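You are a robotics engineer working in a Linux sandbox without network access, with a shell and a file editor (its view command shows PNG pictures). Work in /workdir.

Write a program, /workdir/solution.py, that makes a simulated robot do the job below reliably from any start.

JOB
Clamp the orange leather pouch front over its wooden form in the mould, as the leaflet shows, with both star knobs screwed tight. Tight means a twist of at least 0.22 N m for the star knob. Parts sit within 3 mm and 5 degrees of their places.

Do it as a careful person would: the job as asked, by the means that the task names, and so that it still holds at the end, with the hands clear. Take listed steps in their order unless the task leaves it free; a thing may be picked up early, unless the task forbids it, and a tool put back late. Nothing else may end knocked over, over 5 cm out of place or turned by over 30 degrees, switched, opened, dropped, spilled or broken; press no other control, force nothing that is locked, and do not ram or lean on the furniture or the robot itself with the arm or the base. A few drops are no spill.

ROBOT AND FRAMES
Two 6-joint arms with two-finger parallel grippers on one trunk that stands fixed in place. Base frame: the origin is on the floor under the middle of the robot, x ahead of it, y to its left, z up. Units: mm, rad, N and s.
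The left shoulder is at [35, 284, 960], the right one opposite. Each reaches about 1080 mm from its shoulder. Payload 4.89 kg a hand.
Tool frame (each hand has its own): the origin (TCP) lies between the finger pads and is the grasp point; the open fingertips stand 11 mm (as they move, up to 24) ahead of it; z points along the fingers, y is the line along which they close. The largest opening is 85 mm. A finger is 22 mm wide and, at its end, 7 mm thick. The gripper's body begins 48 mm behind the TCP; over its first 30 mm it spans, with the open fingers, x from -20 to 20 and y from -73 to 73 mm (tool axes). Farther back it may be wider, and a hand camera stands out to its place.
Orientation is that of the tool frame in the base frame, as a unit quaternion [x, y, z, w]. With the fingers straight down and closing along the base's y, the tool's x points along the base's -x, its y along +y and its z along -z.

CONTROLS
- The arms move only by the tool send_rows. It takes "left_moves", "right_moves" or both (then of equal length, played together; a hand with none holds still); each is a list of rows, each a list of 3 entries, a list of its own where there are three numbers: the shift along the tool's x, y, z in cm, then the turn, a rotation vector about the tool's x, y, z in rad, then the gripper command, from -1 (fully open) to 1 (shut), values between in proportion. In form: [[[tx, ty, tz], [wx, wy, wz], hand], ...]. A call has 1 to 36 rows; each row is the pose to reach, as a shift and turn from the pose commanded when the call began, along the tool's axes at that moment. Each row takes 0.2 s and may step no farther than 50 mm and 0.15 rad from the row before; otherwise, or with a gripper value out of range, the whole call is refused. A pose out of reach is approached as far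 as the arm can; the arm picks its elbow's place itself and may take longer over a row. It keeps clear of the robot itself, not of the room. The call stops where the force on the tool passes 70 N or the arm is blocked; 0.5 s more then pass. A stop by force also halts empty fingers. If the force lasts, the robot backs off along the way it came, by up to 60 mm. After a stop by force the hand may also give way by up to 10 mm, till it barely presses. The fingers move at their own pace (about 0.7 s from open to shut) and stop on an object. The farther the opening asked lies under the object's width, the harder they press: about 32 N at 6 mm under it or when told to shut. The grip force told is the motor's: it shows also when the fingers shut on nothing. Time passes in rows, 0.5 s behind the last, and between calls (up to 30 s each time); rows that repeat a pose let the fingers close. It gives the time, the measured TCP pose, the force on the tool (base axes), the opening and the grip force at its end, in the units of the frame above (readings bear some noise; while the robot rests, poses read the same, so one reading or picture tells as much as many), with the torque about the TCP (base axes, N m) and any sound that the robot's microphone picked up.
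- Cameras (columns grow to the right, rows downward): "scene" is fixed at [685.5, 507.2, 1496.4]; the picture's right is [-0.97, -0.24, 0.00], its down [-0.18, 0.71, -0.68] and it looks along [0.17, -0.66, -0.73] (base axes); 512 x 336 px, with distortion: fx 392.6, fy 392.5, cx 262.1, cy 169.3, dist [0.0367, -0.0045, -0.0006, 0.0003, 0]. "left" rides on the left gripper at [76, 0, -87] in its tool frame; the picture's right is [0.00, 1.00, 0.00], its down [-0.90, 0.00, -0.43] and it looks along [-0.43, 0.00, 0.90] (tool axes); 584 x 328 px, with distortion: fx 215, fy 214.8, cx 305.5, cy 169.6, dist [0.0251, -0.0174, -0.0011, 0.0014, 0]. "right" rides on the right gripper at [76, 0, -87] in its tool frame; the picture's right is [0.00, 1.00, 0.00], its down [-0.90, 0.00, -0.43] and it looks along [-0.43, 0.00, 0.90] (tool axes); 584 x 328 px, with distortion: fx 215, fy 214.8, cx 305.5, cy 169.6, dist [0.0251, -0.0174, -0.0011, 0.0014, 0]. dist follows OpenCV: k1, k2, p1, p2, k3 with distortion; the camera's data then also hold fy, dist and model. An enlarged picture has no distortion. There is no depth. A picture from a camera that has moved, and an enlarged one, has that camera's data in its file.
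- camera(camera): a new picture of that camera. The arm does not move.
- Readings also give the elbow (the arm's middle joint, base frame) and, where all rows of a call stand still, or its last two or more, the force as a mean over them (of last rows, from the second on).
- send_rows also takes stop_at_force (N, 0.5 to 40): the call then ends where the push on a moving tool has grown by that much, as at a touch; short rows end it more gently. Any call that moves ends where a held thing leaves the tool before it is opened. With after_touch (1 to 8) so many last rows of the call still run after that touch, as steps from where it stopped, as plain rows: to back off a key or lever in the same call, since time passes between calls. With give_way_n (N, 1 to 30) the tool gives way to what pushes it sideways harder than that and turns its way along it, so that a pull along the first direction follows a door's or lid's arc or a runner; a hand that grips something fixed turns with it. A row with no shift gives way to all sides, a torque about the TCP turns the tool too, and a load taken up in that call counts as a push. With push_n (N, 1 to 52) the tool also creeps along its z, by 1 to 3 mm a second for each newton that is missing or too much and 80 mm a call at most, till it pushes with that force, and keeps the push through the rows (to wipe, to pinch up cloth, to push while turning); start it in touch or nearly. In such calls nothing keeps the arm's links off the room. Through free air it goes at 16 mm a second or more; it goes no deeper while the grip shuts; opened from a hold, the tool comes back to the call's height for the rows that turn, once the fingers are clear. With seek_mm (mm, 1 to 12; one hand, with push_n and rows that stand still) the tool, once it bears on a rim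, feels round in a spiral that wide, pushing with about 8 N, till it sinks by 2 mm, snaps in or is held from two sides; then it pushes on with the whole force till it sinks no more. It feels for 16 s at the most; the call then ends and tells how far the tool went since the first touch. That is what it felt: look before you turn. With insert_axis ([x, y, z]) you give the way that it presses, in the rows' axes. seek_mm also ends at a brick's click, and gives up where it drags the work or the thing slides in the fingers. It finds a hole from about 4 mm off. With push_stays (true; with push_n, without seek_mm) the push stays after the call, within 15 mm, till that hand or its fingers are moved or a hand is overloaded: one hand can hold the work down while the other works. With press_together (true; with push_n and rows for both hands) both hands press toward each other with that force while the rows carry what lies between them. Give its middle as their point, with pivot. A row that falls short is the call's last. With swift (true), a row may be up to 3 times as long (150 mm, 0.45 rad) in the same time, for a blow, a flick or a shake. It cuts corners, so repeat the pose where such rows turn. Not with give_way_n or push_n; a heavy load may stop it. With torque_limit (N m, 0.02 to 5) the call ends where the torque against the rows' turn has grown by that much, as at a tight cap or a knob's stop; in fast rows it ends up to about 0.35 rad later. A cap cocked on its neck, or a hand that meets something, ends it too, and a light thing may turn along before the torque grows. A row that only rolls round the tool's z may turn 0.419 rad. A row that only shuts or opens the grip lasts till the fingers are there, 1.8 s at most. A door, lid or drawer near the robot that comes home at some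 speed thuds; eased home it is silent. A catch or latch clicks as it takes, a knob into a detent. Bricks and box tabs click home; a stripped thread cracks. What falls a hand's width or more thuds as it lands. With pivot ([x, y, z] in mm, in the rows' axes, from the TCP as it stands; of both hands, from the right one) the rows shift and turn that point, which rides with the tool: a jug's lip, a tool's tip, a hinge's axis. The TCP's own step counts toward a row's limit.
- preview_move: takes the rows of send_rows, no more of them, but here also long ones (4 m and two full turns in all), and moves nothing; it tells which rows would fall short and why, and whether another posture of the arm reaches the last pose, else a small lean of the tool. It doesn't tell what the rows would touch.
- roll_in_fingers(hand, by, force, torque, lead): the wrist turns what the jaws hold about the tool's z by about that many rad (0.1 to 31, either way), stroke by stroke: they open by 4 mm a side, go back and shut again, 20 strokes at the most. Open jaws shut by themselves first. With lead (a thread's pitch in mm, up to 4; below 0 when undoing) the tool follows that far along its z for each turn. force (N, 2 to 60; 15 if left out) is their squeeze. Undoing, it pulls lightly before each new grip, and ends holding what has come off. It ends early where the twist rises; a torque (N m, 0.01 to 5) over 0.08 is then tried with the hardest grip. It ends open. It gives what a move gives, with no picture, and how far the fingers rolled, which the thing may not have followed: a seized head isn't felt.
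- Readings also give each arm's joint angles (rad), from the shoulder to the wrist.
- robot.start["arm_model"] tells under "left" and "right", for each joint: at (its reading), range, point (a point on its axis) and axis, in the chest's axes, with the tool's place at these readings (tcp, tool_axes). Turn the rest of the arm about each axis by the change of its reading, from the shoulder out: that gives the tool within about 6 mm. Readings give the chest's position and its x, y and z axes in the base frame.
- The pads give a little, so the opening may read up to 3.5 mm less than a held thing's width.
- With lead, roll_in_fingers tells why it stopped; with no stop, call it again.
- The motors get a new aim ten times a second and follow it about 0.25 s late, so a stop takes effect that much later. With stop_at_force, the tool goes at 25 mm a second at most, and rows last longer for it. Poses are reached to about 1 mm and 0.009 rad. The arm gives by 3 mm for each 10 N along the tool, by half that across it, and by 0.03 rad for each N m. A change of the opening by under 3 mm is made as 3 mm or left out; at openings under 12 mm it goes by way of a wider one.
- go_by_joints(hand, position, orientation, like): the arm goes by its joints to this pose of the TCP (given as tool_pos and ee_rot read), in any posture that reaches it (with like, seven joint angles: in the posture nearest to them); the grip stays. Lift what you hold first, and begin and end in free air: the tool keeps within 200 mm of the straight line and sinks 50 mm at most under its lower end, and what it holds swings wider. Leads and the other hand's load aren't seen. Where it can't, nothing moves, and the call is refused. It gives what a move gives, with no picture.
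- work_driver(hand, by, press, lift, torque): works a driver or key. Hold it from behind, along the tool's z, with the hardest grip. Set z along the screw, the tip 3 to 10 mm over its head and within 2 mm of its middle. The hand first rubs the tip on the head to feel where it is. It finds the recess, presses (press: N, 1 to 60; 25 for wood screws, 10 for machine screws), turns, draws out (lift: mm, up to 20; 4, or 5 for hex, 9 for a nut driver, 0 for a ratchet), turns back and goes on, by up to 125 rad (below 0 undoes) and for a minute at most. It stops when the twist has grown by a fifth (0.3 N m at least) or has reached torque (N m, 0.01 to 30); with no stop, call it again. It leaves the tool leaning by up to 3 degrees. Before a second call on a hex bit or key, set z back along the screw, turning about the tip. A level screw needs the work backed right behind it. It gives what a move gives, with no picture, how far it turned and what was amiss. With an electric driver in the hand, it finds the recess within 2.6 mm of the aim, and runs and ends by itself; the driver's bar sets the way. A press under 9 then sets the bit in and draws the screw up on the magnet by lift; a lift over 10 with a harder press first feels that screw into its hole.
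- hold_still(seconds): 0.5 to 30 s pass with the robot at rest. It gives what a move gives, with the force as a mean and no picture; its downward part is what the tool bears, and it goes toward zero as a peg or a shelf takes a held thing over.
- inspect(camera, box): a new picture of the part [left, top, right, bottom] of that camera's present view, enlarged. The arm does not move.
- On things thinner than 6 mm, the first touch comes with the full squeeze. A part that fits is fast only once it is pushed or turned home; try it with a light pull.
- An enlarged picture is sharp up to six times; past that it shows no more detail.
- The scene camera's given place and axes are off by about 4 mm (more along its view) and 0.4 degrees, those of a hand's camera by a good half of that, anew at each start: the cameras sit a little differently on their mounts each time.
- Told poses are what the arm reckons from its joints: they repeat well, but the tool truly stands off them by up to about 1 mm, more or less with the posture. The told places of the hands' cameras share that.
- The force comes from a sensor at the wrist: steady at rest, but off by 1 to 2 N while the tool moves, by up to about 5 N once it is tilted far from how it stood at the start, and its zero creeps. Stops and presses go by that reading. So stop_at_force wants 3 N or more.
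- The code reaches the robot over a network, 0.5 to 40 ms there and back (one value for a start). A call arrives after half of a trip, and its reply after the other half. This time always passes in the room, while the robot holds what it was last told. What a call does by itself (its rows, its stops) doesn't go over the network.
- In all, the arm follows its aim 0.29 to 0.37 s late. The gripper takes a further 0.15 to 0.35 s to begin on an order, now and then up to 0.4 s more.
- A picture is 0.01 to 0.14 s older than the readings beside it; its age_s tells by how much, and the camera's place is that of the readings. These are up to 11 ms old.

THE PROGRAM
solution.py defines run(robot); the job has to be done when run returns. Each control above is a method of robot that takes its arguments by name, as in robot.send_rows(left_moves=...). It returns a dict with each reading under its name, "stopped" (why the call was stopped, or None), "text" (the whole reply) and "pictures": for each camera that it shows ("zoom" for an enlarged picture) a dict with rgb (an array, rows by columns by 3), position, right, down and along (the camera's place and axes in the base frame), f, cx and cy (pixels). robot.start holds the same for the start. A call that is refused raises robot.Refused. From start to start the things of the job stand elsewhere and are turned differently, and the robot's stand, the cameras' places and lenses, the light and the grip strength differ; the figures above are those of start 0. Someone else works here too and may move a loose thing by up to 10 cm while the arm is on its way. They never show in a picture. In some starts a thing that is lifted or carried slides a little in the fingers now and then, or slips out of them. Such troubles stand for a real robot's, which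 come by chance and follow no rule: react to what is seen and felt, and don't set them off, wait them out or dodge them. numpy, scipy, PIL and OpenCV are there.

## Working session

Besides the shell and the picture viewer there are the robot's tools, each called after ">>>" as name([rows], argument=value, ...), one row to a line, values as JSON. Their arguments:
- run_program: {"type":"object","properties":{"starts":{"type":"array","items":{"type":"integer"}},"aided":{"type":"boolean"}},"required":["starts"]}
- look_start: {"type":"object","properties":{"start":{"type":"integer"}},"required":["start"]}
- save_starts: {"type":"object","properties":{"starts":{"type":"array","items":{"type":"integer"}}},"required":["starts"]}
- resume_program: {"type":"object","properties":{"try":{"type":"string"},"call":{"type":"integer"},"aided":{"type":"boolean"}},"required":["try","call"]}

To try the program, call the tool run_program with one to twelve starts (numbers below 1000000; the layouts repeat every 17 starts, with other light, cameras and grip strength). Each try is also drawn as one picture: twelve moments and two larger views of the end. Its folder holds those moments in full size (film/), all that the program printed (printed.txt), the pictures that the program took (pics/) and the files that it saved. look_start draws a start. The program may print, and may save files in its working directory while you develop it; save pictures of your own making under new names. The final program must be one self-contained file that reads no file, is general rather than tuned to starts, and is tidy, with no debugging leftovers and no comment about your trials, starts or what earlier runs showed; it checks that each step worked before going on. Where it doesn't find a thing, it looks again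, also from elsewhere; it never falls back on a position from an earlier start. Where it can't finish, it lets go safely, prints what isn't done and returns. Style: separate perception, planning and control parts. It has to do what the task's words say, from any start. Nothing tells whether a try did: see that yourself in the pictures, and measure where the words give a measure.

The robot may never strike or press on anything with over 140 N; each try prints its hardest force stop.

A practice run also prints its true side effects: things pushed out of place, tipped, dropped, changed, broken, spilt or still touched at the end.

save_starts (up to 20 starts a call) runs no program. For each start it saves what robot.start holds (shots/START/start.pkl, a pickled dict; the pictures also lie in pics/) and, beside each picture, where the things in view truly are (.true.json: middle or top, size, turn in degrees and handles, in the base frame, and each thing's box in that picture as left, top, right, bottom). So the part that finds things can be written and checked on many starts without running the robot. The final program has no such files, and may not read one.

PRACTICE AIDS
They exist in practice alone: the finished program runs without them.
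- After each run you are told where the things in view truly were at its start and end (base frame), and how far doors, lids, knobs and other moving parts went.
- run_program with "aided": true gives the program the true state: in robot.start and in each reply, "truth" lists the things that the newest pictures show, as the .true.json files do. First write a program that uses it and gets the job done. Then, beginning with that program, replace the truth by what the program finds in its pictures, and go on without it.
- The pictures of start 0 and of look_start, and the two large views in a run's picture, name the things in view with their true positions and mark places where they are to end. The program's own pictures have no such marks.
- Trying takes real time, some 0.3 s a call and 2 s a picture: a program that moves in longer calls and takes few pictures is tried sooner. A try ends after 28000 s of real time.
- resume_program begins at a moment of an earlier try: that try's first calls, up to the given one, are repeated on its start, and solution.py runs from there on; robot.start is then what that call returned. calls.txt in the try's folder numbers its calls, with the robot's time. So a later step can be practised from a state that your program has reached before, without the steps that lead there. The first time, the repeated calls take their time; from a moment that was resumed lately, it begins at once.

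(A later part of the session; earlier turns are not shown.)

```bash
cd /workdir && cat build.sh && wc -l src/* && cat src/1_parts.py && cat src/3_planning.py
```

```text
#!/bin/bash
# usage: build.sh            -> final program
#        build.sh dev [x.py] -> with the development harness (and an optional experiment)
cd /workdir
cat src/[1-5]_*.py > solution.py
if [ "$1" = dev ]; then cat dev/harness.py $2 >> solution.py; fi
python3 -m py_compile solution.py && echo built $(wc -l < solution.py) lines
  412 src/1_parts.py
  384 src/2_perception.py
  278 src/3_planning.py
  131 src/4_control.py
  536 src/5_job.py
 1741 total
"""Clamp a moulded leather pouch front over its wooden form, as the leaflet shows.

The form goes onto the two pins of the mould base, the pouch front over the form, the clamp
frame onto the two studs, and a star knob is screwed tight on each stud.

Lengths are in mm and angles in rad; a pose is a 4 x 4 matrix in the robot's base frame.
"""
import contextlib
import itertools
import math
from collections import Counter, namedtuple
from dataclasses import dataclass, field, replace
from functools import cache, cached_property, partial

import cv2
import numpy as np
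from scipy.spatial import ConvexHull
from scipy.spatial.transform import Rotation

# ======================================================================================
# Geometry
# ======================================================================================


def make_pose(position, rotation):
    pose = np.eye(4)
    pose[:3, :3], pose[:3, 3] = rotation, position
    return pose


def shift(x=0.0, y=0.0, z=0.0):
    return make_pose((x, y, z), np.eye(3))


def turn(x=0.0, y=0.0, z=0.0):
    """The pose turned by a rotation vector."""
    return make_pose(0.0, cv2.Rodrigues(np.array([x, y, z], float))[0])


def level(x, y, z, yaw):
    return shift(x, y, z) @ turn(z=yaw)


def inverse(pose):
    return make_pose(-pose[:3, :3].T @ pose[:3, 3], pose[:3, :3].T)


def apply(pose, points):
    return np.asarray(points, float) @ pose[:3, :3].T + pose[:3, 3]


def raised(pose, height):
    return shift(z=height) @ pose


def levelled(pose):
    return level(*pose[:3, 3], yaw_of(pose))


def yaw_of(pose):
    return math.atan2(pose[1, 0], pose[0, 0])


def tilt_of(pose):
    return math.acos(np.clip(pose[2, 2], -1.0, 1.0))


def rotation_of(pose):
    return Rotation.from_matrix(pose[:3, :3]).as_rotvec()


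def distance(a, b):
    return float(np.linalg.norm(a[:3, 3] - b[:3, 3]))


def flat_distance(a, b):
    return float(np.linalg.norm(a[:2, 3] - b[:2, 3]))


def angle_between(a, b):
    return float(np.linalg.norm(rotation_of(inverse(a) @ b)))


def unit(vectors):
    return vectors / (np.linalg.norm(vectors, axis=-1, keepdims=True) + 1e-12)


def wrap(angle):
    return (angle + math.pi) % math.tau - math.pi


HALF_TURN = turn(z=math.pi)
POINTING_DOWN = turn(y=math.pi)

# ======================================================================================
# Shapes of the parts and of the gripper
#
# A part's own frame lies in the middle of its underside, with x towards its round end.
# ======================================================================================

HIDDEN, OTHER, MAT, METAL, WOOD, LEATHER, DARK = range(7)

MAT_THICKNESS = 12.0
BASE_TOP = 18.0
FRAME_SEAT = 21.0
KNOB_SEAT = 33.5
KNOB_HEAD = 20.0
BOSS_WIDTH = 18.2
STUD_TOP = 47.0
STUD_X = 88.0
THREAD_PITCH = 1.25
FULL_OPENING = 85.0


def rounded_outline(length, width, back_radius, front_radius, spacing=3.0):
    """Points and outward normals round a rectangle with rounded corners."""
    radii = (front_radius, back_radius, back_radius, front_radius)
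    signs = ((1, 1), (-1, 1), (-1, -1), (1, -1))
    centres = [np.multiply(s, (length / 2 - r, width / 2 - r)) for s, r in zip(signs, radii)]
    points, normals = [], []

    def steps(extent):
        count = round(extent / spacing)
        return (np.arange(count) + 0.5) / max(count, 1)

    for k, radius in enumerate(radii):
        for angle in (k + steps(radius * math.pi / 2)) * math.pi / 2:
            normals.append(np.array([math.cos(angle), math.sin(angle)]))
            points.append(centres[k] + radius * normals[-1])
        normal = np.array([math.cos((k + 1) * math.pi / 2), math.sin((k + 1) * math.pi / 2)])
        first, last = centres[k] + radius * normal, centres[(k + 1) % 4] + radii[(k + 1) % 4] * normal
        for share in steps(np.linalg.norm(last - first)):
            points.append(first + share * (last - first))
            normals.append(normal)
    return np.array(points), np.array(normals)


def circle_outline(x, diameter, count=20):
    angles = np.arange(count) * math.tau / count
    normals = np.c_[np.cos(angles), np.sin(angles)]
    return (x, 0.0) + normals * diameter / 2, normals


def star_outline(radius, depth, lobes=6, count=72):
    angles = np.arange(count) * math.tau / count
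    outward, along = np.c_[np.cos(angles), np.sin(angles)], np.c_[-np.sin(angles), np.cos(angles)]
    radii = (radius - depth * np.cos(lobes * angles))[:, None]
    slopes = (depth * lobes * np.sin(lobes * angles))[:, None]
    return radii * outward, unit(radii * outward - slopes * along)


def extruded(outline, profile):
    """Corner points of a solid whose outline is set out by profile: (offset, height) pairs."""
    points, normals = outline
    return np.vstack([np.c_[points + offset * normals, np.full(len(points), z)] for offset, z in profile])


def block(xs, ys, zs):
    return np.array(list(itertools.product(xs, ys, zs)), float)


class Rim:
    """An edge that a camera sees: the outermost line of a wall that runs round an outline."""

    def __init__(self, outline, profile, printed=False, underside=False):
        self.points, self.normals = outline
        self.profile = np.array(profile, float)
        self.printed = printed
        self.facing = -1 if underside else 1

    def seen_from(self, eye):
        """Points and tangents of the edge for an eye at this place in the part's frame."""
        offsets, heights = self.profile.T
        if self.facing * unit(eye - (0, 0, heights[-1]))[2] < 0.2:
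            return np.empty((0, 3)), np.empty((0, 3))
        outward = ((self.points - eye[:2]) * self.normals).sum(1)[:, None] + offsets
        outermost = np.argmax(outward / np.maximum(eye[2] - heights, 1.0), axis=1)
        points = np.c_[self.points + self.normals * offsets[outermost, None], heights[outermost]]
        return points, np.c_[-self.normals[:, 1], self.normals[:, 0], np.zeros(len(points))]


class Ridges:
    """Straight edges, each given by its two ends, that look alike from every place."""

    printed = False

    def __init__(self, segments, spacing=1.5):
        runs = [np.linspace(a, b, max(6, round(math.dist(a, b) / spacing))) for a, b in segments]
        self.points = np.vstack(runs)
        self.tangents = np.vstack([np.tile(unit(run[-1] - run[0]), (len(run), 1)) for run in runs])

    def seen_from(self, eye):
        return self.points, self.tangents


class Silhouette:
    """The outline, from any side, of a compact body; it is given by points on its surface round a hub."""

    printed = False
    SECTORS = 72

    def __init__(self, surface, hub):
        self.surface, self.hub = surface, np.array(hub, float)

    def seen_from(self, eye):
        sight, rays = unit(self.hub - eye), self.surface - eye
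        across = unit(np.cross(sight, np.eye(3)[np.abs(sight).argmin()]))
        flat = (rays @ across + 1j * (rays @ np.cross(sight, across))) / (rays @ sight)
        sectors = np.floor(np.angle(flat) / math.tau * self.SECTORS)
        order = np.lexsort((np.abs(flat), sectors))
        points = self.surface[order[np.r_[np.diff(sectors[order]) != 0, True]]]
        return points, unit(np.roll(points, -1, axis=0) - np.roll(points, 1, axis=0))


class Post:
    """The outline of an upright round rod with a chamfered top."""

    printed = False

    def __init__(self, radius, bottom, top):
        self.radius, self.heights = radius, np.linspace(bottom, top - 1, 10)
        self.top = Rim(circle_outline(0, 2 * radius, 40), [(0, top - 1), (-1, top)])

    def seen_from(self, eye):
        towards = unit(eye[:2])
        points, tangents = self.top.seen_from(eye)
        far = self.top.normals @ towards < 0
        sides = [(*(sign * self.radius * towards[::-1] * (1, -1)), z) for sign in (1, -1) for z in self.heights]
        return np.vstack([points[far], sides]), np.vstack([tangents[far], np.tile((0, 0, 1), (len(sides), 1))])


@dataclass(eq=False)
class Part:
    name: str
    colour: int
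    rims: list              # the edges that the cameras measure
    solids: list            # corner points of the convex pieces that it is made of
    symmetry: int = 1       # how many times it looks the same in a full turn
    grip_width: float = 0.0
    tip_height: float = 0.0  # of the fingertips over its underside while it is held
    grip_places: list = field(default_factory=list)  # (x, y, cost) of the middle of the fingers

    @cached_property
    def corners(self):
        points = np.vstack(self.solids)
        return points[ConvexHull(points).vertices]

    @cached_property
    def faces(self):
        return [np.unique(ConvexHull(solid).equations.round(4), axis=0) for solid in self.solids]

    @cached_property
    def size(self):
        return np.ptp(self.corners, axis=0)

    @cached_property
    def middle(self):
        return (self.corners.min(0) + self.corners.max(0)) / 2


def _base():
    return Part("mould base", METAL,
                rims=[Rim(rounded_outline(220, 110.1, 0.1, 0.1, 5), [(0, BASE_TOP - 0.8)]),
                      Rim(rounded_outline(101.6, 47.5, 7.9, 23.75, 2.5), [(0, BASE_TOP)], printed=True)],
                solids=[block((-110, 110), (-55, 55), (0, BASE_TOP))])


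def _stud():
    return Part("stud", METAL, rims=[Post(4, STUD_TOP - 9, STUD_TOP)],
                solids=[extruded(circle_outline(0, 8, 8), [(0, BASE_TOP), (0, STUD_TOP)])])


def _form():
    outline, profile = rounded_outline(100, 46, 7.2, 23), [(0, 0), (-1.6, 18.6), (-5.8, 24)]
    return Part("form", WOOD,
                rims=[Rim(outline, profile), Rim(circle_outline(24, 6.6), [(0, 24)]),
                      Rim(circle_outline(-28, 8.6), [(0, 24)])],
                solids=[extruded(rounded_outline(100, 46, 7.2, 23, 6), profile)],
                grip_width=45, tip_height=5.5, grip_places=[(0, 0, 0), (-15, 0, 0.6), (12, 0, 0.6)])


def _pouch():
    flange, dome = [(0, 0), (0, 2.4)], [(-12.4, 2.4), (-14.2, 19.5), (-16.8, 23.2), (-20.6, 27.8)]
    coarse = rounded_outline(132.2, 78.2, 23.4, 39.1, 7)
    return Part("pouch front", LEATHER,
                rims=[Rim(rounded_outline(132.2, 78.2, 23.4, 39.1), flange[1:] + dome[1:])],
                solids=[extruded(coarse, flange), extruded(coarse, dome)],
                grip_width=53, tip_height=6.5, grip_places=[(0, 0, 0), (-18, 0, 0.6), (14, 0, 0.6)])


def _frame():
    top, thick = [(0, 12)], (0, 12)
    fillets = [np.array([(x, side * y, z) for x, y in ((55, 28), (39, 28), (55, 12)) for z in thick], float)
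               for side in (1, -1)]
    return Part("clamp frame", WOOD,
                rims=[Rim(rounded_outline(210, 100, 6.3, 6.3, 4), top),
                      Rim(rounded_outline(110.1, 56.2, 12.3, 28.1), top),
                      Rim(circle_outline(STUD_X, 9.4), top), Rim(circle_outline(-STUD_X, 9.4), top)],
                solids=[block((-105, 105), (28, 50), thick), block((-105, 105), (-50, -28), thick),
                        block((55, 105), (-50, 50), thick), block((-105, -55), (-50, 50), thick), *fillets],
                grip_width=22, tip_height=1.5,
                grip_places=[(x, y, cost) for x, cost in ((0, 0), (-28, 1.0)) for y in (39, -39)])


def _knob():
    head = extruded(star_outline(17.9, 1.5, count=216), [*((0, z) for z in range(14, 23)), (-0.9, 24.1), (-3.1, 25)])
    boss = extruded(circle_outline(0, BOSS_WIDTH, 108), [(0, z) for z in range(14)])
    return Part("star knob", DARK,
                rims=[Silhouette(np.vstack([head, boss]), hub=(0, 0, 16)), Rim(circle_outline(0, 8.5, 14), [(0, 25)]),
                      Rim(circle_outline(0, 8.3, 12), [(0, 0)], underside=True),
                      Rim(circle_outline(0, BOSS_WIDTH), [(0, 0)], underside=True)],
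                solids=[extruded(circle_outline(0, 37.6, 18), [(0, 14), (0, 23), (-2, 25)]),
                        extruded(circle_outline(0, BOSS_WIDTH, 12), [(0, 0), (0, 14)])],
                symmetry=6, grip_width=37, tip_height=13, grip_places=[(0, 0, 0)])


def _leaflet():
    """The room that the leaflet's stand may take up; x leads away from the mat's far edge."""
    wedge = [(x, y, z) for y in (-370, 370) for x, z in ((22, -MAT_THICKNESS), (156, 253), (230, -MAT_THICKNESS))]
    return Part("leaflet", OTHER, rims=[], solids=[np.array(wedge, float)])


def _open_pads():
    """Edges of the two finger pads, fully open, in the tool frame."""
    edges = [((11, 49.3, -22), (11, 49.3, 2)), ((11, 44.15, -22), (11, 44.15, 2)),
             ((-11, 42.7, -18), (-11, 42.7, 2)), ((10.5, 44.8, 8), (10.5, 48.3, 8)),
             ((11, 45, -26.95), (11, 48.5, -26.95)), ((-4, 42.6, 10.4), (4, 42.6, 10.4))]
    both = [np.multiply(edge, (1, side, 1)) for edge in edges for side in (1, -1)]
    return Part("finger pads", DARK, rims=[Ridges(both)], solids=[block((-11, 11), (-50, 50), (-27, 11))])


BASE, STUD, FORM, POUCH, FRAME, KNOB = _base(), _stud(), _form(), _pouch(), _frame(), _knob()
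LEAFLET, OPEN_PADS = _leaflet(), _open_pads()
STUDS = (shift(x=STUD_X), shift(x=-STUD_X))
SEATS = {FORM: shift(z=BASE_TOP), POUCH: shift(z=BASE_TOP), FRAME: shift(z=FRAME_SEAT)}


def tip_reach(opening):
    """How far the fingertips stand ahead of the TCP: they swing on links 56.8 mm long."""
    return math.sqrt(56.8 ** 2 - (opening / 2 - 5.44) ** 2) - 32.03


def finger_solids(opening):
    """Convex pieces of both fingers and the palm in the tool frame, from the tips back."""
    y, z = opening / 2, tip_reach(opening)
    sections = [(11, [(y, z), (y + 7.5, z), (y, z - 39), (y + 7.5, z - 39)]),
                (8, [(y + 5, z - 11), (y + 12, z - 13), (y + 15, z - 40), (y + 5, z - 40)]),
                (14, [(y + 3, z - 38), (y + 17, z - 37), (y + 28, z - 49), (y + 28, z - 58), (y, z - 58)]),
                (20, [(y + 1, z - 50), (y + 14, z - 50), (6, -85), (20, -85)]),
                (10, [(y + 20, z - 46), (y + 31, z - 47), (y + 37, z - 57), (45, -90), (20, -90)]),
                (30, [(0, -56), (34, -56), (0, -80), (34, -80)])]
    return [np.array([(x, side * y, z) for y, z in section for x in (half, -half)], float)
            for half, section in sections for side in (1, -1)]


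def hand_solids(opening):
    """Convex pieces of the whole hand in the tool frame: fingers, palm, wrist and camera."""
    wrist, camera = block((-58, 45), (-45, 45), (-290, -80)), block((30, 105), (-25, 25), (-125, -68))
    return [*finger_solids(opening), wrist, camera]


def placed(part, pose):
    """The part's convex pieces at this pose."""
    return [apply(pose, solid) for solid in part.solids]
< truncated lines 379-405 >
...the part is in line with its seat, and at most play mm over or under it."""
    off = inverse(base @ SEATS[part]) @ pose
    heights = apply(off, block((-0.5, 0.5), (-0.5, 0.5), (0,)) * part.size)[:, 2]
    return np.linalg.norm(off[:2, 3]) < 4.5 and abs(yaw_of(off)) < 0.05 and np.abs(heights).max() < play


def sits_on_stud(pose, stud):
    off = inverse(stud) @ pose
    return np.linalg.norm(off[:2, 3]) < 4 and KNOB_SEAT - 3 < off[2, 3] < STUD_TOP - 3 and tilt_of(off) < 0.15


def upper_solids(things, pose, part):
    """The pieces of things, (part, pose) pairs, as far as they stand above the top of the part at pose."""
    top = height_range(part, pose)[1]
    solids = [solid for other, there in things if other is not part for solid in placed(other, there)]
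    return [np.c_[solid[:, :2], np.maximum(solid[:, 2], top)] for solid in solids if solid[:, 2].max() > top + 1]


def nearest_alike(part, pose, reference):
    """Of the poses in which the part looks as it does at pose, the one nearest to the reference."""
    alike = [pose @ turn(z=k * math.tau / part.symmetry) for k in range(part.symmetry)]
    return min(alike, key=lambda other: angle_between(other, reference))

# ======================================================================================
# Planning
# ======================================================================================

JAW_MARGIN = 14.0  # how much wider than a part the jaws open round it
OTHER_SIDE = {"left": "right", "right": "left"}

# Places of the left hand: x, y, z, heading and lean.
VANTAGES = ((630, 200, 1130, 0.0, -0.2), (760, 300, 1060, 0.0, 0.1), (700, 170, 1080, -1.2, 0.0),
            (520, 260, 1100, 0.0, 0.1))
PARKING = (470, 430, 1020, 0.0, 0.0)

# How far an arm is stretched (1 is straight), its last joint's angle, and the two ends of its wrist link.
Posture = namedtuple("Posture", "stretch roll wrist")


def station(side, x, y, z, heading, lean):
    """A tool pose that is given for the left hand, mirrored for the right one."""
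    sign = 1 if side == "left" else -1
    return level(x, sign * y, z, sign * heading) @ POINTING_DOWN @ turn(y=lean)


class Reach:
    """Closed-form reach of one arm, in the posture that it starts in."""

    MAX_STRETCH = 0.994
    ROLL_MARGIN = 0.12

    def __init__(self, side, model, chest, tool):
        self.other_hand = station(OTHER_SIDE[side], *PARKING)[:2, 3]
        points, axes = apply(chest, model["point"]), np.array(model["axis"]) @ chest[:3, :3].T
        normal, fingers = axes[1], tool[:3, 2]
        self.shoulder = np.r_[points[0, :2], points[1, 2]]
        self.length = sum(np.linalg.norm(np.cross(points[b] - points[a], normal)) for a, b in ((1, 3), (3, 4)))
        self.side_offset = (points[5] - points[0]) @ normal
        self.hand_length = (tool[:3, 3] - points[5]) @ fingers
        self.wrist_offset = (tool[:3, 3] - points[4]) @ unit(np.cross(normal, fingers))
        self.roll_sign = np.sign(axes[6] @ fingers)
        self.roll_limit = min(np.abs(model["range"][6])) - self.ROLL_MARGIN
        self.roll_zero = 0.0
        self.roll_zero = model["at"][6] - self.posture(tool).roll

    def posture(self, tool):
        wrist = tool[:3, 3] - self.hand_length * tool[:3, 2] - self.shoulder
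        bearing = math.atan2(wrist[1], wrist[0]) + math.acos(np.clip(self.side_offset / math.hypot(*wrist[:2]), -1, 1))
        normal = np.array([math.cos(bearing), math.sin(bearing), 0.0])
        link = unit(np.cross(normal, tool[:3, 2]))
        forearm_end = wrist - self.side_offset * normal - self.wrist_offset * link
        roll = self.roll_sign * math.atan2(-link @ tool[:3, 1], link @ tool[:3, 0])
        return Posture(np.linalg.norm(forearm_end) / self.length, wrap(roll + self.roll_zero),
                       self.shoulder + [wrist, forearm_end + self.side_offset * normal])

    def allows(self, tool):
        """Whether the arm can take this pose with its wrist clear of the table and of the other, parked hand."""
        stretch, roll, wrist = self.posture(tool)
        return (stretch < self.MAX_STRETCH and abs(roll) < self.roll_limit and wrist[:, 2].min() > tool[2, 3] + 105
                and np.linalg.norm(wrist[:, :2] - self.other_hand, axis=1).min() > 270)

    def nearest(self, tool):
        """The pose, drawn towards the shoulder and rolled as far as needed to be within reach."""
        inward = np.r_[unit(self.shoulder[:2] - tool[:2, 3]), 0.0]
        for _ in range(100):
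            stretch, roll, _ = self.posture(tool)
            if stretch >= self.MAX_STRETCH:
                tool = shift(*(4 * inward)) @ tool
            elif abs(roll) >= self.roll_limit:
                tool = tool @ turn(z=-0.05 * self.roll_sign * np.sign(roll))
            else:
                break
        return tool

    def path(self, start, goal):
        """The straight way to goal, as a function of the share gone, and the angle turned on it.

        The hand rolls the way round that its last joint has room for.
        """
        step = inverse(start) @ goal
        tip_axis = np.cross((0, 0, 1), step[:3, 2])
        tip = unit(tip_axis) * math.atan2(np.linalg.norm(tip_axis), step[2, 2])
        roll = yaw_of(inverse(turn(*tip)) @ step)
        joint_roll = self.roll_sign * (self.posture(goal).roll - self.posture(start).roll)
        roll += math.tau * round((joint_roll - roll) / math.tau)

        def pose_at(share):
            return start @ shift(*(share * step[:3, 3])) @ turn(*(share * tip)) @ turn(z=share * roll)

        return pose_at, math.hypot(np.linalg.norm(tip), roll)


@dataclass(eq=False)
class Grip:
    pose: np.ndarray  # of the tool in the part's frame
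    width: float
    cost: float
    fits_mould: bool = False  # whether it can put the part into its seat
    rest: np.ndarray = field(default_factory=shift)  # the part's pose as it is put down, over a level place


def grasp_pose(part, x, y, heading, lean):
    """The tool's pose in the part's frame; it leans about the line along which the jaws close."""
    tips = shift(x, y, part.tip_height + 11 * abs(math.sin(lean)))
    return tips @ turn(z=heading) @ POINTING_DOWN @ turn(y=lean) @ shift(z=-tip_reach(part.grip_width))


def knob_grasp(pose, tool):
    """The tool's pose for turning a knob that stands at pose, with the heading that the tool has."""
    return pose @ grasp_pose(KNOB, 0, 0, yaw_of(tool @ inverse(POINTING_DOWN)) - yaw_of(pose), 0.0)


@cache
def top_grips(part):
    """Grips of a part from above. Upright ones in its middle are cheapest."""
    if part is KNOB:
        headings = [(k * math.pi / 6, 0.2 * (k % 2)) for k in range(12)]
    else:
        headings = [(0.0, 0.0), (math.pi, 0.0)]
    return [Grip(grasp_pose(part, x, y, heading, lean), part.grip_width, place_cost + heading_cost + 5 * abs(lean),
                 fits_mould=lean == 0 or part in (FORM, POUCH))
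            for x, y, place_cost in part.grip_places for heading, heading_cost in headings
            for lean in (0.0, 0.2, -0.2, 0.4, -0.4)]


@cache
def head_grips():
    """Grips of a knob's head while it lies on its side: slanting ones stand it up, square ones only move it."""
    tips = shift(z=-6) @ POINTING_DOWN @ shift(z=-tip_reach(KNOB.grip_width))
    grips = []
    for k, flip in itertools.product(range(12), (shift(), HALF_TURN)):
        spin = turn(z=k * math.pi / 6)
        on_side = resting(KNOB, turn(y=-math.pi / 2) @ inverse(spin), 0.0)
        grips += [Grip(spin @ shift(z=KNOB_HEAD) @ turn(y=slant) @ tips @ flip, KNOB.grip_width, cost, rest=rest)
                  for slant, cost, rest in ((0.55, 0, shift()), (0.78, 0, shift()), (1.02, 0, shift()),
                                            (math.pi / 2, 3, on_side))]
    return grips


@cache
def boss_grips():
    """Slanting grips of a knob's boss, which lay it on its side when it stands on its head."""
    return [Grip(spin @ shift(-6, 0, 11) @ turn(y=slant) @ shift(11, 0, -tip_reach(BOSS_WIDTH)) @ flip, BOSS_WIDTH, 0.0,
                 rest=resting(KNOB, turn(y=math.pi / 2) @ inverse(spin), 0.0))
            for spin in (turn(z=k * math.pi / 3) for k in range(6))
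            for slant in (0.55, 0.7) for flip in (shift(), HALF_TURN)]


def grips_for(part, pose):
    """The grips of a part that lies so, and how often it has to be put down before it is upright."""
    if not is_toppled(part, pose):
        return top_grips(part), 0
    return (head_grips(), 1) if tilt_of(pose) < 2.3 else (boss_grips(), 2)


@cache
def hand_points(opening):
    """Points all over the hand, in the tool frame."""
    points = np.vstack([(solid[:, None] + solid[None]).reshape(-1, 3) / 2 for solid in hand_solids(opening)])
    return np.unique(points, axis=0)


def hand_clearance(tool, opening, obstacles, floor):
    """How near the hand comes to the floor and to the obstacles, (part, pose) pairs, on its way down."""
    points = apply(tool, hand_points(opening))
    clearance = min(points[:, 2].min() - floor + 4, 10.0)
    points = np.vstack([points + (0, 0, height) for height in (0, 12, 24, 36)])
    for part, pose in obstacles:
        local = apply(inverse(pose), points)
        local = local[(np.abs(local - part.middle) < part.size / 2 + 10).all(1)]
        if len(local):
            clearance = min(clearance, *((local @ f[:, :3].T + f[:, 3]).max(1).min() for f in part.faces))
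    return clearance


@dataclass
class Transfer:
    side: str
    grip: Grip
    goal: np.ndarray
    cost: float
    into_mould: bool = False


class Planner:
    """Chooses hands, grips and resting places, given what lies where and which grips have been tried."""

    MAX_LEAN = 1.1
    MAX_ROLL_OF_JAWS = 0.5
    COLLISION_COST = 10.0

    def __init__(self, reaches, obstacles, bare, mat_z, carry_z, tried):
        self.reaches, self.obstacles, self.bare = reaches, obstacles, bare
        self.mat_z, self.carry_z, self.tried = mat_z, carry_z, tried

    def reach_cost(self, side, pose, grip):
        """The cost of holding a part at pose and at carrying height over it; infinite if that can't be done."""
        reach, tool = self.reaches[side], pose @ grip.pose
        if -tool[2, 2] < math.cos(self.MAX_LEAN) or abs(tool[2, 1]) > self.MAX_ROLL_OF_JAWS:
            return math.inf
        over = raised(tool, max(self.carry_z - pose[2, 3], 0.0))
        if not (reach.allows(tool) and reach.allows(over)):
            return math.inf
        return 60 * max(reach.posture(over).stretch - 0.98, 0.0) + 3 * abs(tool[2, 1])

    def crowding(self, pose, grip):
        clearance = hand_clearance(pose @ grip.pose, grip.width + JAW_MARGIN, self.obstacles, self.mat_z)
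        return 0.5 * max(5 - clearance, 0.0) + self.COLLISION_COST * (clearance < 0)

    def transfers(self, pose, places, grips):
        """The ways for one hand to bring a part from pose to one of the places, cheapest first."""
        options = []
        for side, grip in itertools.product(self.reaches, grips):
            pick_cost = self.reach_cost(side, pose, grip)
            if pick_cost == math.inf:
                continue
            pick_cost += grip.cost + self.crowding(pose, grip) + 0.35 * self.tried[side, grip]
            for goal in (place @ grip.rest for place in places):
                cost = pick_cost + self.reach_cost(side, goal, grip)
                if cost < math.inf:
                    rolls = [self.reaches[side].posture(end @ grip.pose).roll for end in (pose, goal)]
                    rolling = 0.25 * abs(rolls[1] - rolls[0]) + 0.04 * (abs(rolls[0]) + abs(rolls[1]))
                    options.append(Transfer(side, grip, goal, cost + rolling))
        return sorted(options, key=lambda option: option.cost)

    def free_places(self, part):
        """Level poses at which the part and the fingers round it fit on the bare mat."""
        bare = self.bare.astype(np.uint8)
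        for obstacle in self.obstacles:
            cv2.fillConvexPoly(bare, ((footprint(*obstacle) - WORK_AREA[:2]) / MAP_CELL).round().astype(np.int32), 0)
        room = cv2.distanceTransform(bare, cv2.DIST_L2, 5) * MAP_CELL
        radius = max(part.size[1] / 2 + 10, part.grip_width / 2 + 26)
        spine = np.linspace(-1, 1, 7)[:, None] * (part.size[0] / 2 - 0.35 * part.size[1], 0, 0)
        cells = np.argwhere(room[::6, ::6] > radius)[:, ::-1] * 6 * MAP_CELL + WORK_AREA[:2]
        places = []
        for (x, y), k in itertools.product(cells, range(8)):
            pose = level(x, y, self.mat_z, k * math.pi / 4)
            columns, rows = ((apply(pose, spine)[:, :2] - WORK_AREA[:2]) / MAP_CELL).round().astype(int).T
            if room[rows.clip(0, room.shape[0] - 1), columns.clip(0, room.shape[1] - 1)].min() > radius:
                places.append(pose)
        return places

    def relays(self, part, pose, seat):
        """Some of the best transfers to free places on the mat, on the way to the seat and handy for both arms."""
        def remoteness(place):
            detour = flat_distance(place, pose) + flat_distance(place, seat)
            return 0.3 * detour + max(np.linalg.norm(place[:3, 3] - r.shoulder) for r in self.reaches.values())

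        places = sorted(self.free_places(part), key=remoteness)
        spread = np.unique((np.linspace(0, 1, 60) ** 2 * len(places)).astype(int))[:-1]
        best = {}
        for option in self.transfers(pose, [places[k] for k in spread], grips_for(part, pose)[0]):
            best.setdefault(option.goal.tobytes(), option)
        for option in best.values():
            option.cost += self.crowding(option.goal, option.grip) + 0.004 * remoteness(option.goal)
        return sorted(best.values(), key=lambda option: option.cost)

    def route(self, part, pose, seats, stops):
        """The first transfer of the best way to a seat with so many stops on the mat, or None.

        Its cost is that of the whole way.
        """
        grips, turnings = grips_for(part, pose)
        if stops < turnings:
            return None
        if stops == 0:
            direct = self.transfers(pose, seats, [grip for grip in grips if grip.fits_mould])
            return replace(direct[0], into_mould=True) if direct else None
        ways = (replace(first, cost=first.cost + onward.cost)
                for first in self.relays(part, pose, seats[0])[:40 // stops ** 2]
                if (onward := self.route(part, first.goal, seats, stops - 1)))
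        return min(itertools.islice(ways, 12 // stops ** 2), key=lambda way: way.cost, default=None)

    def next_transfer(self, part, pose, seats, least_stops):
        """What brings the part to one of the seats, or nearer to that; None if nothing does."""
        least_stops = max(least_stops, grips_for(part, pose)[1])
        ways = [self.route(part, pose, seats, least_stops)]
        if ways[0] is None or ways[0].cost > self.COLLISION_COST:
            ways.append(self.route(part, pose, seats, least_stops + 1))
        return min(filter(None, ways), key=lambda way: way.cost, default=None)
```

```bash
cd /workdir && cat src/4_*.py && ls dev src keep runs | head -100
```

```text
# ======================================================================================
# Control
# ======================================================================================


class Setback(Exception):
    """A step did not work out; it can be tried afresh."""


class Arm:
    """One arm with its gripper and its camera."""

    MAX_ROWS = 34

    def __init__(self, robot, side):
        self.robot, self.side = robot, side
        start = robot.start
        self._read(start)
        self.aim = self.pose
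        self.jaws = -1.0
        chest = make_pose(start["chest position"], np.transpose(start["chest axes"]))
        self.reach = Reach(side, start["arm_model"][side], chest, self.pose)
        self.lens = start["pictures"][side]
        self.told_mount = inverse(self.pose) @ camera_pose(self.lens)
        self.mount = self.told_mount

    def _read(self, reply):
        side = self.side
        self.pose = make_pose(reply[f"{side}_tool_pos"], Rotation.from_quat(reply[f"{side}_ee_rot"]).as_matrix())
        self.opening = reply[f"{side}_finger_gap"]
        self.force = np.array(reply[f"{side}_ft_force"])
        self.torque = np.array(reply[f"{side}_wrist_torque"])
        self.stopped = reply["stopped"]

    def _send(self, poses, **options):
        """Play the poses as rows. After a stop the arm's aim is where it has got to."""
        steps = [inverse(self.aim) @ pose for pose in poses]
        rows = [[(step[:3, 3] / 10).tolist(), rotation_of(step).tolist(), self.jaws] for step in steps]
        self._read(self.robot.send_rows(**{f"{self.side}_moves": rows}, **options))
        self.aim = self.pose if self.stopped or "push_n" in options else poses[-1]
        if self.stopped and "left the tool" in self.stopped:
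            raise Setback("the part slipped out of the fingers")

    def move(self, goal, speed=180.0, turn_speed=0.45):
        """Go to goal through free air, easing in and out."""
        pose_at, angle = self.reach.path(self.aim, goal)
        length = distance(self.aim, goal)
        rows = max(length / speed, angle / turn_speed) / 0.2
        legs = max(1, math.ceil(max(rows / (self.MAX_ROWS - 4), angle / 3.0)))
        count = math.ceil(rows / legs) + 2
        ramp = np.minimum(np.minimum(np.arange(count) + 1, count - np.arange(count)), 2.0)
        for leg in range(legs):
            shares = (leg + np.r_[np.cumsum(ramp) / ramp.sum(), 1.0]) / legs
            self._send([pose_at(share) for share in shares])
            if self.stopped:
                raise Setback(f"the {self.side} hand was stopped on its way")
        if distance(self.pose, goal) > 6 or angle_between(self.pose, goal) > 0.06:
            self.aim = self.pose
            raise Setback(f"the {self.side} hand fell short of its pose")
        if length > 50:
            # Rows count from the robot's own aim, which readings show only through the joints' scatter.
            self.aim = self.reach.path(goal, self.pose)[0](0.25)

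    def feel_towards(self, goal, force, step=3.0):
        """Go slowly towards goal; tells whether the tool met something on the way."""
        start, way = self.aim, goal[:3, 3] - self.aim[:3, 3]
        pose_at, _ = self.reach.path(start, goal)
        count = min(max(1, math.ceil(distance(start, goal) / step)), self.MAX_ROWS)
        self._send([pose_at((k + 1) / count) for k in range(count)], stop_at_force=force)
        if self.stopped and "on the row's line" in self.stopped:
            self.aim = pose_at((self.pose[:3, 3] - start[:3, 3]) @ way / (way @ way))
        return bool(self.stopped)

    def seek_down(self, force, radius):
        """Feel round in a spiral for the way down, then push on."""
        down = (self.aim[:3, :3].T @ (0, 0, -1)).tolist()
        self._send([self.aim] * 4, push_n=force, seek_mm=radius, insert_axis=down)

    def set_opening(self, opening):
        self.jaws = float(np.clip(1 - 2 * opening / FULL_OPENING, -1, 1))
        self._send([self.aim] * 2)

    def open_wide(self):
        if self.jaws > -1:
            self.set_opening(FULL_OPENING)

    def grips_something(self):
        return self.jaws > 0.99 and self.opening > 6

    def holds(self, width):
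        return self.grips_something() and abs(self.opening - width) < 4.5

    def rise_to(self, z):
        if self.aim[2, 3] < z - 1:
            self.move(self.reach.nearest(raised(self.aim, z - self.aim[2, 3])), speed=120.0)

    def screw(self, angle, torque):
        """Turn what is between the jaws down its thread; tells whether the torque was reached."""
        self._read(self.robot.roll_in_fingers(hand=self.side, by=angle, torque=torque,
                                              lead=math.copysign(THREAD_PITCH, angle)))
        tight = "torque asked for" in (self.stopped or "")
        self.aim, self.jaws = self.pose, 1 - 2 * self.opening / FULL_OPENING
        if self.opening < KNOB.grip_width + 8:
            self.set_opening(KNOB.grip_width + JAW_MARGIN)
        return tight

    def picture(self, points=None, margin=12.0):
        """The camera's whole view, or the view enlarged round points with a margin in mm."""
        limits = np.array(self.lens["rgb"].shape[1::-1])
        low, high = np.zeros(2), limits
        if points is not None:
            local = apply(inverse(self.pose @ self.mount), points)
            depth = np.maximum(local[:, 2:], 20.0)
            pixels = (self.lens["cx"], self.lens["cy"]) + self.lens["f"] * local[:, :2] / depth
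            border = self.lens["f"] * margin / depth
            low = np.clip((pixels - border).min(0), 0, limits - limits // 6)
            high = np.clip((pixels + border).max(0), low + limits // 6, limits)
        shot = self.robot.inspect(camera=self.side, box=[int(v) for v in (*low, *high)])["pictures"]["zoom"]
        tool = camera_pose(shot) @ inverse(self.told_mount)
        return View(shot, tool @ self.mount, tool, self.opening)

    def picture_of(self, part, pose, margin=18.0):
        return self.picture(apply(pose, part.corners), margin)

    def calibrate(self):
        """Find the camera's true place on the hand, unless that is known. The jaws must be fully open."""
        if self.mount is self.told_mount:
            mount = measure_mount(self.picture_of(OPEN_PADS, self.pose, margin=8.0))
            self.mount = self.mount if mount is None else mount

dev:
calls.py
col.py
dv.py
ed.py
exp5.pkl
exp7.pkl
exp_drops.py
exp_fast.py
exp_knobslip.py
exp_topple.py
exp_torque.py
geo.py
geo2.py
geo3.py
geo4.pkl
geo4.py
geo4fit.pkl
geo4fit2.pkl
harness.py
lib0.py
mont.py
mounts.pkl
reach.py
rec.py
t1.py
t2.py
t3.py
t4.py
t5.py
t6.py
t7.py

keep:
src_013

runs:
002_start0
003_start4
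004_start4
005_start4
006_start4
007_start4
008_start10
008_start4
008_start6
009_start0
010_start6
011_start10
012_start0
012_start1
013_start19
013_start20
013_start22
013_start24
013_start25
013_start26
013_start28
013_start29
013_start30
013_start31
013_start32
013_start33
014_start0
014_start19
014_start22
014_start26
014_start29
014_start31
014_start4
015_start1
015_start10
015_start20
015_start24
015_start25
015_start28
015_start30
015_start6
016_start1
016_start10
016_start11
016_start13
016_start15
016_start16
016_start2
016_start3
016_start5
016_start6
016_start7
016_start8

src:
1_parts.py
2_perception.py
3_planning.py
4_control.py
5_job.py
```

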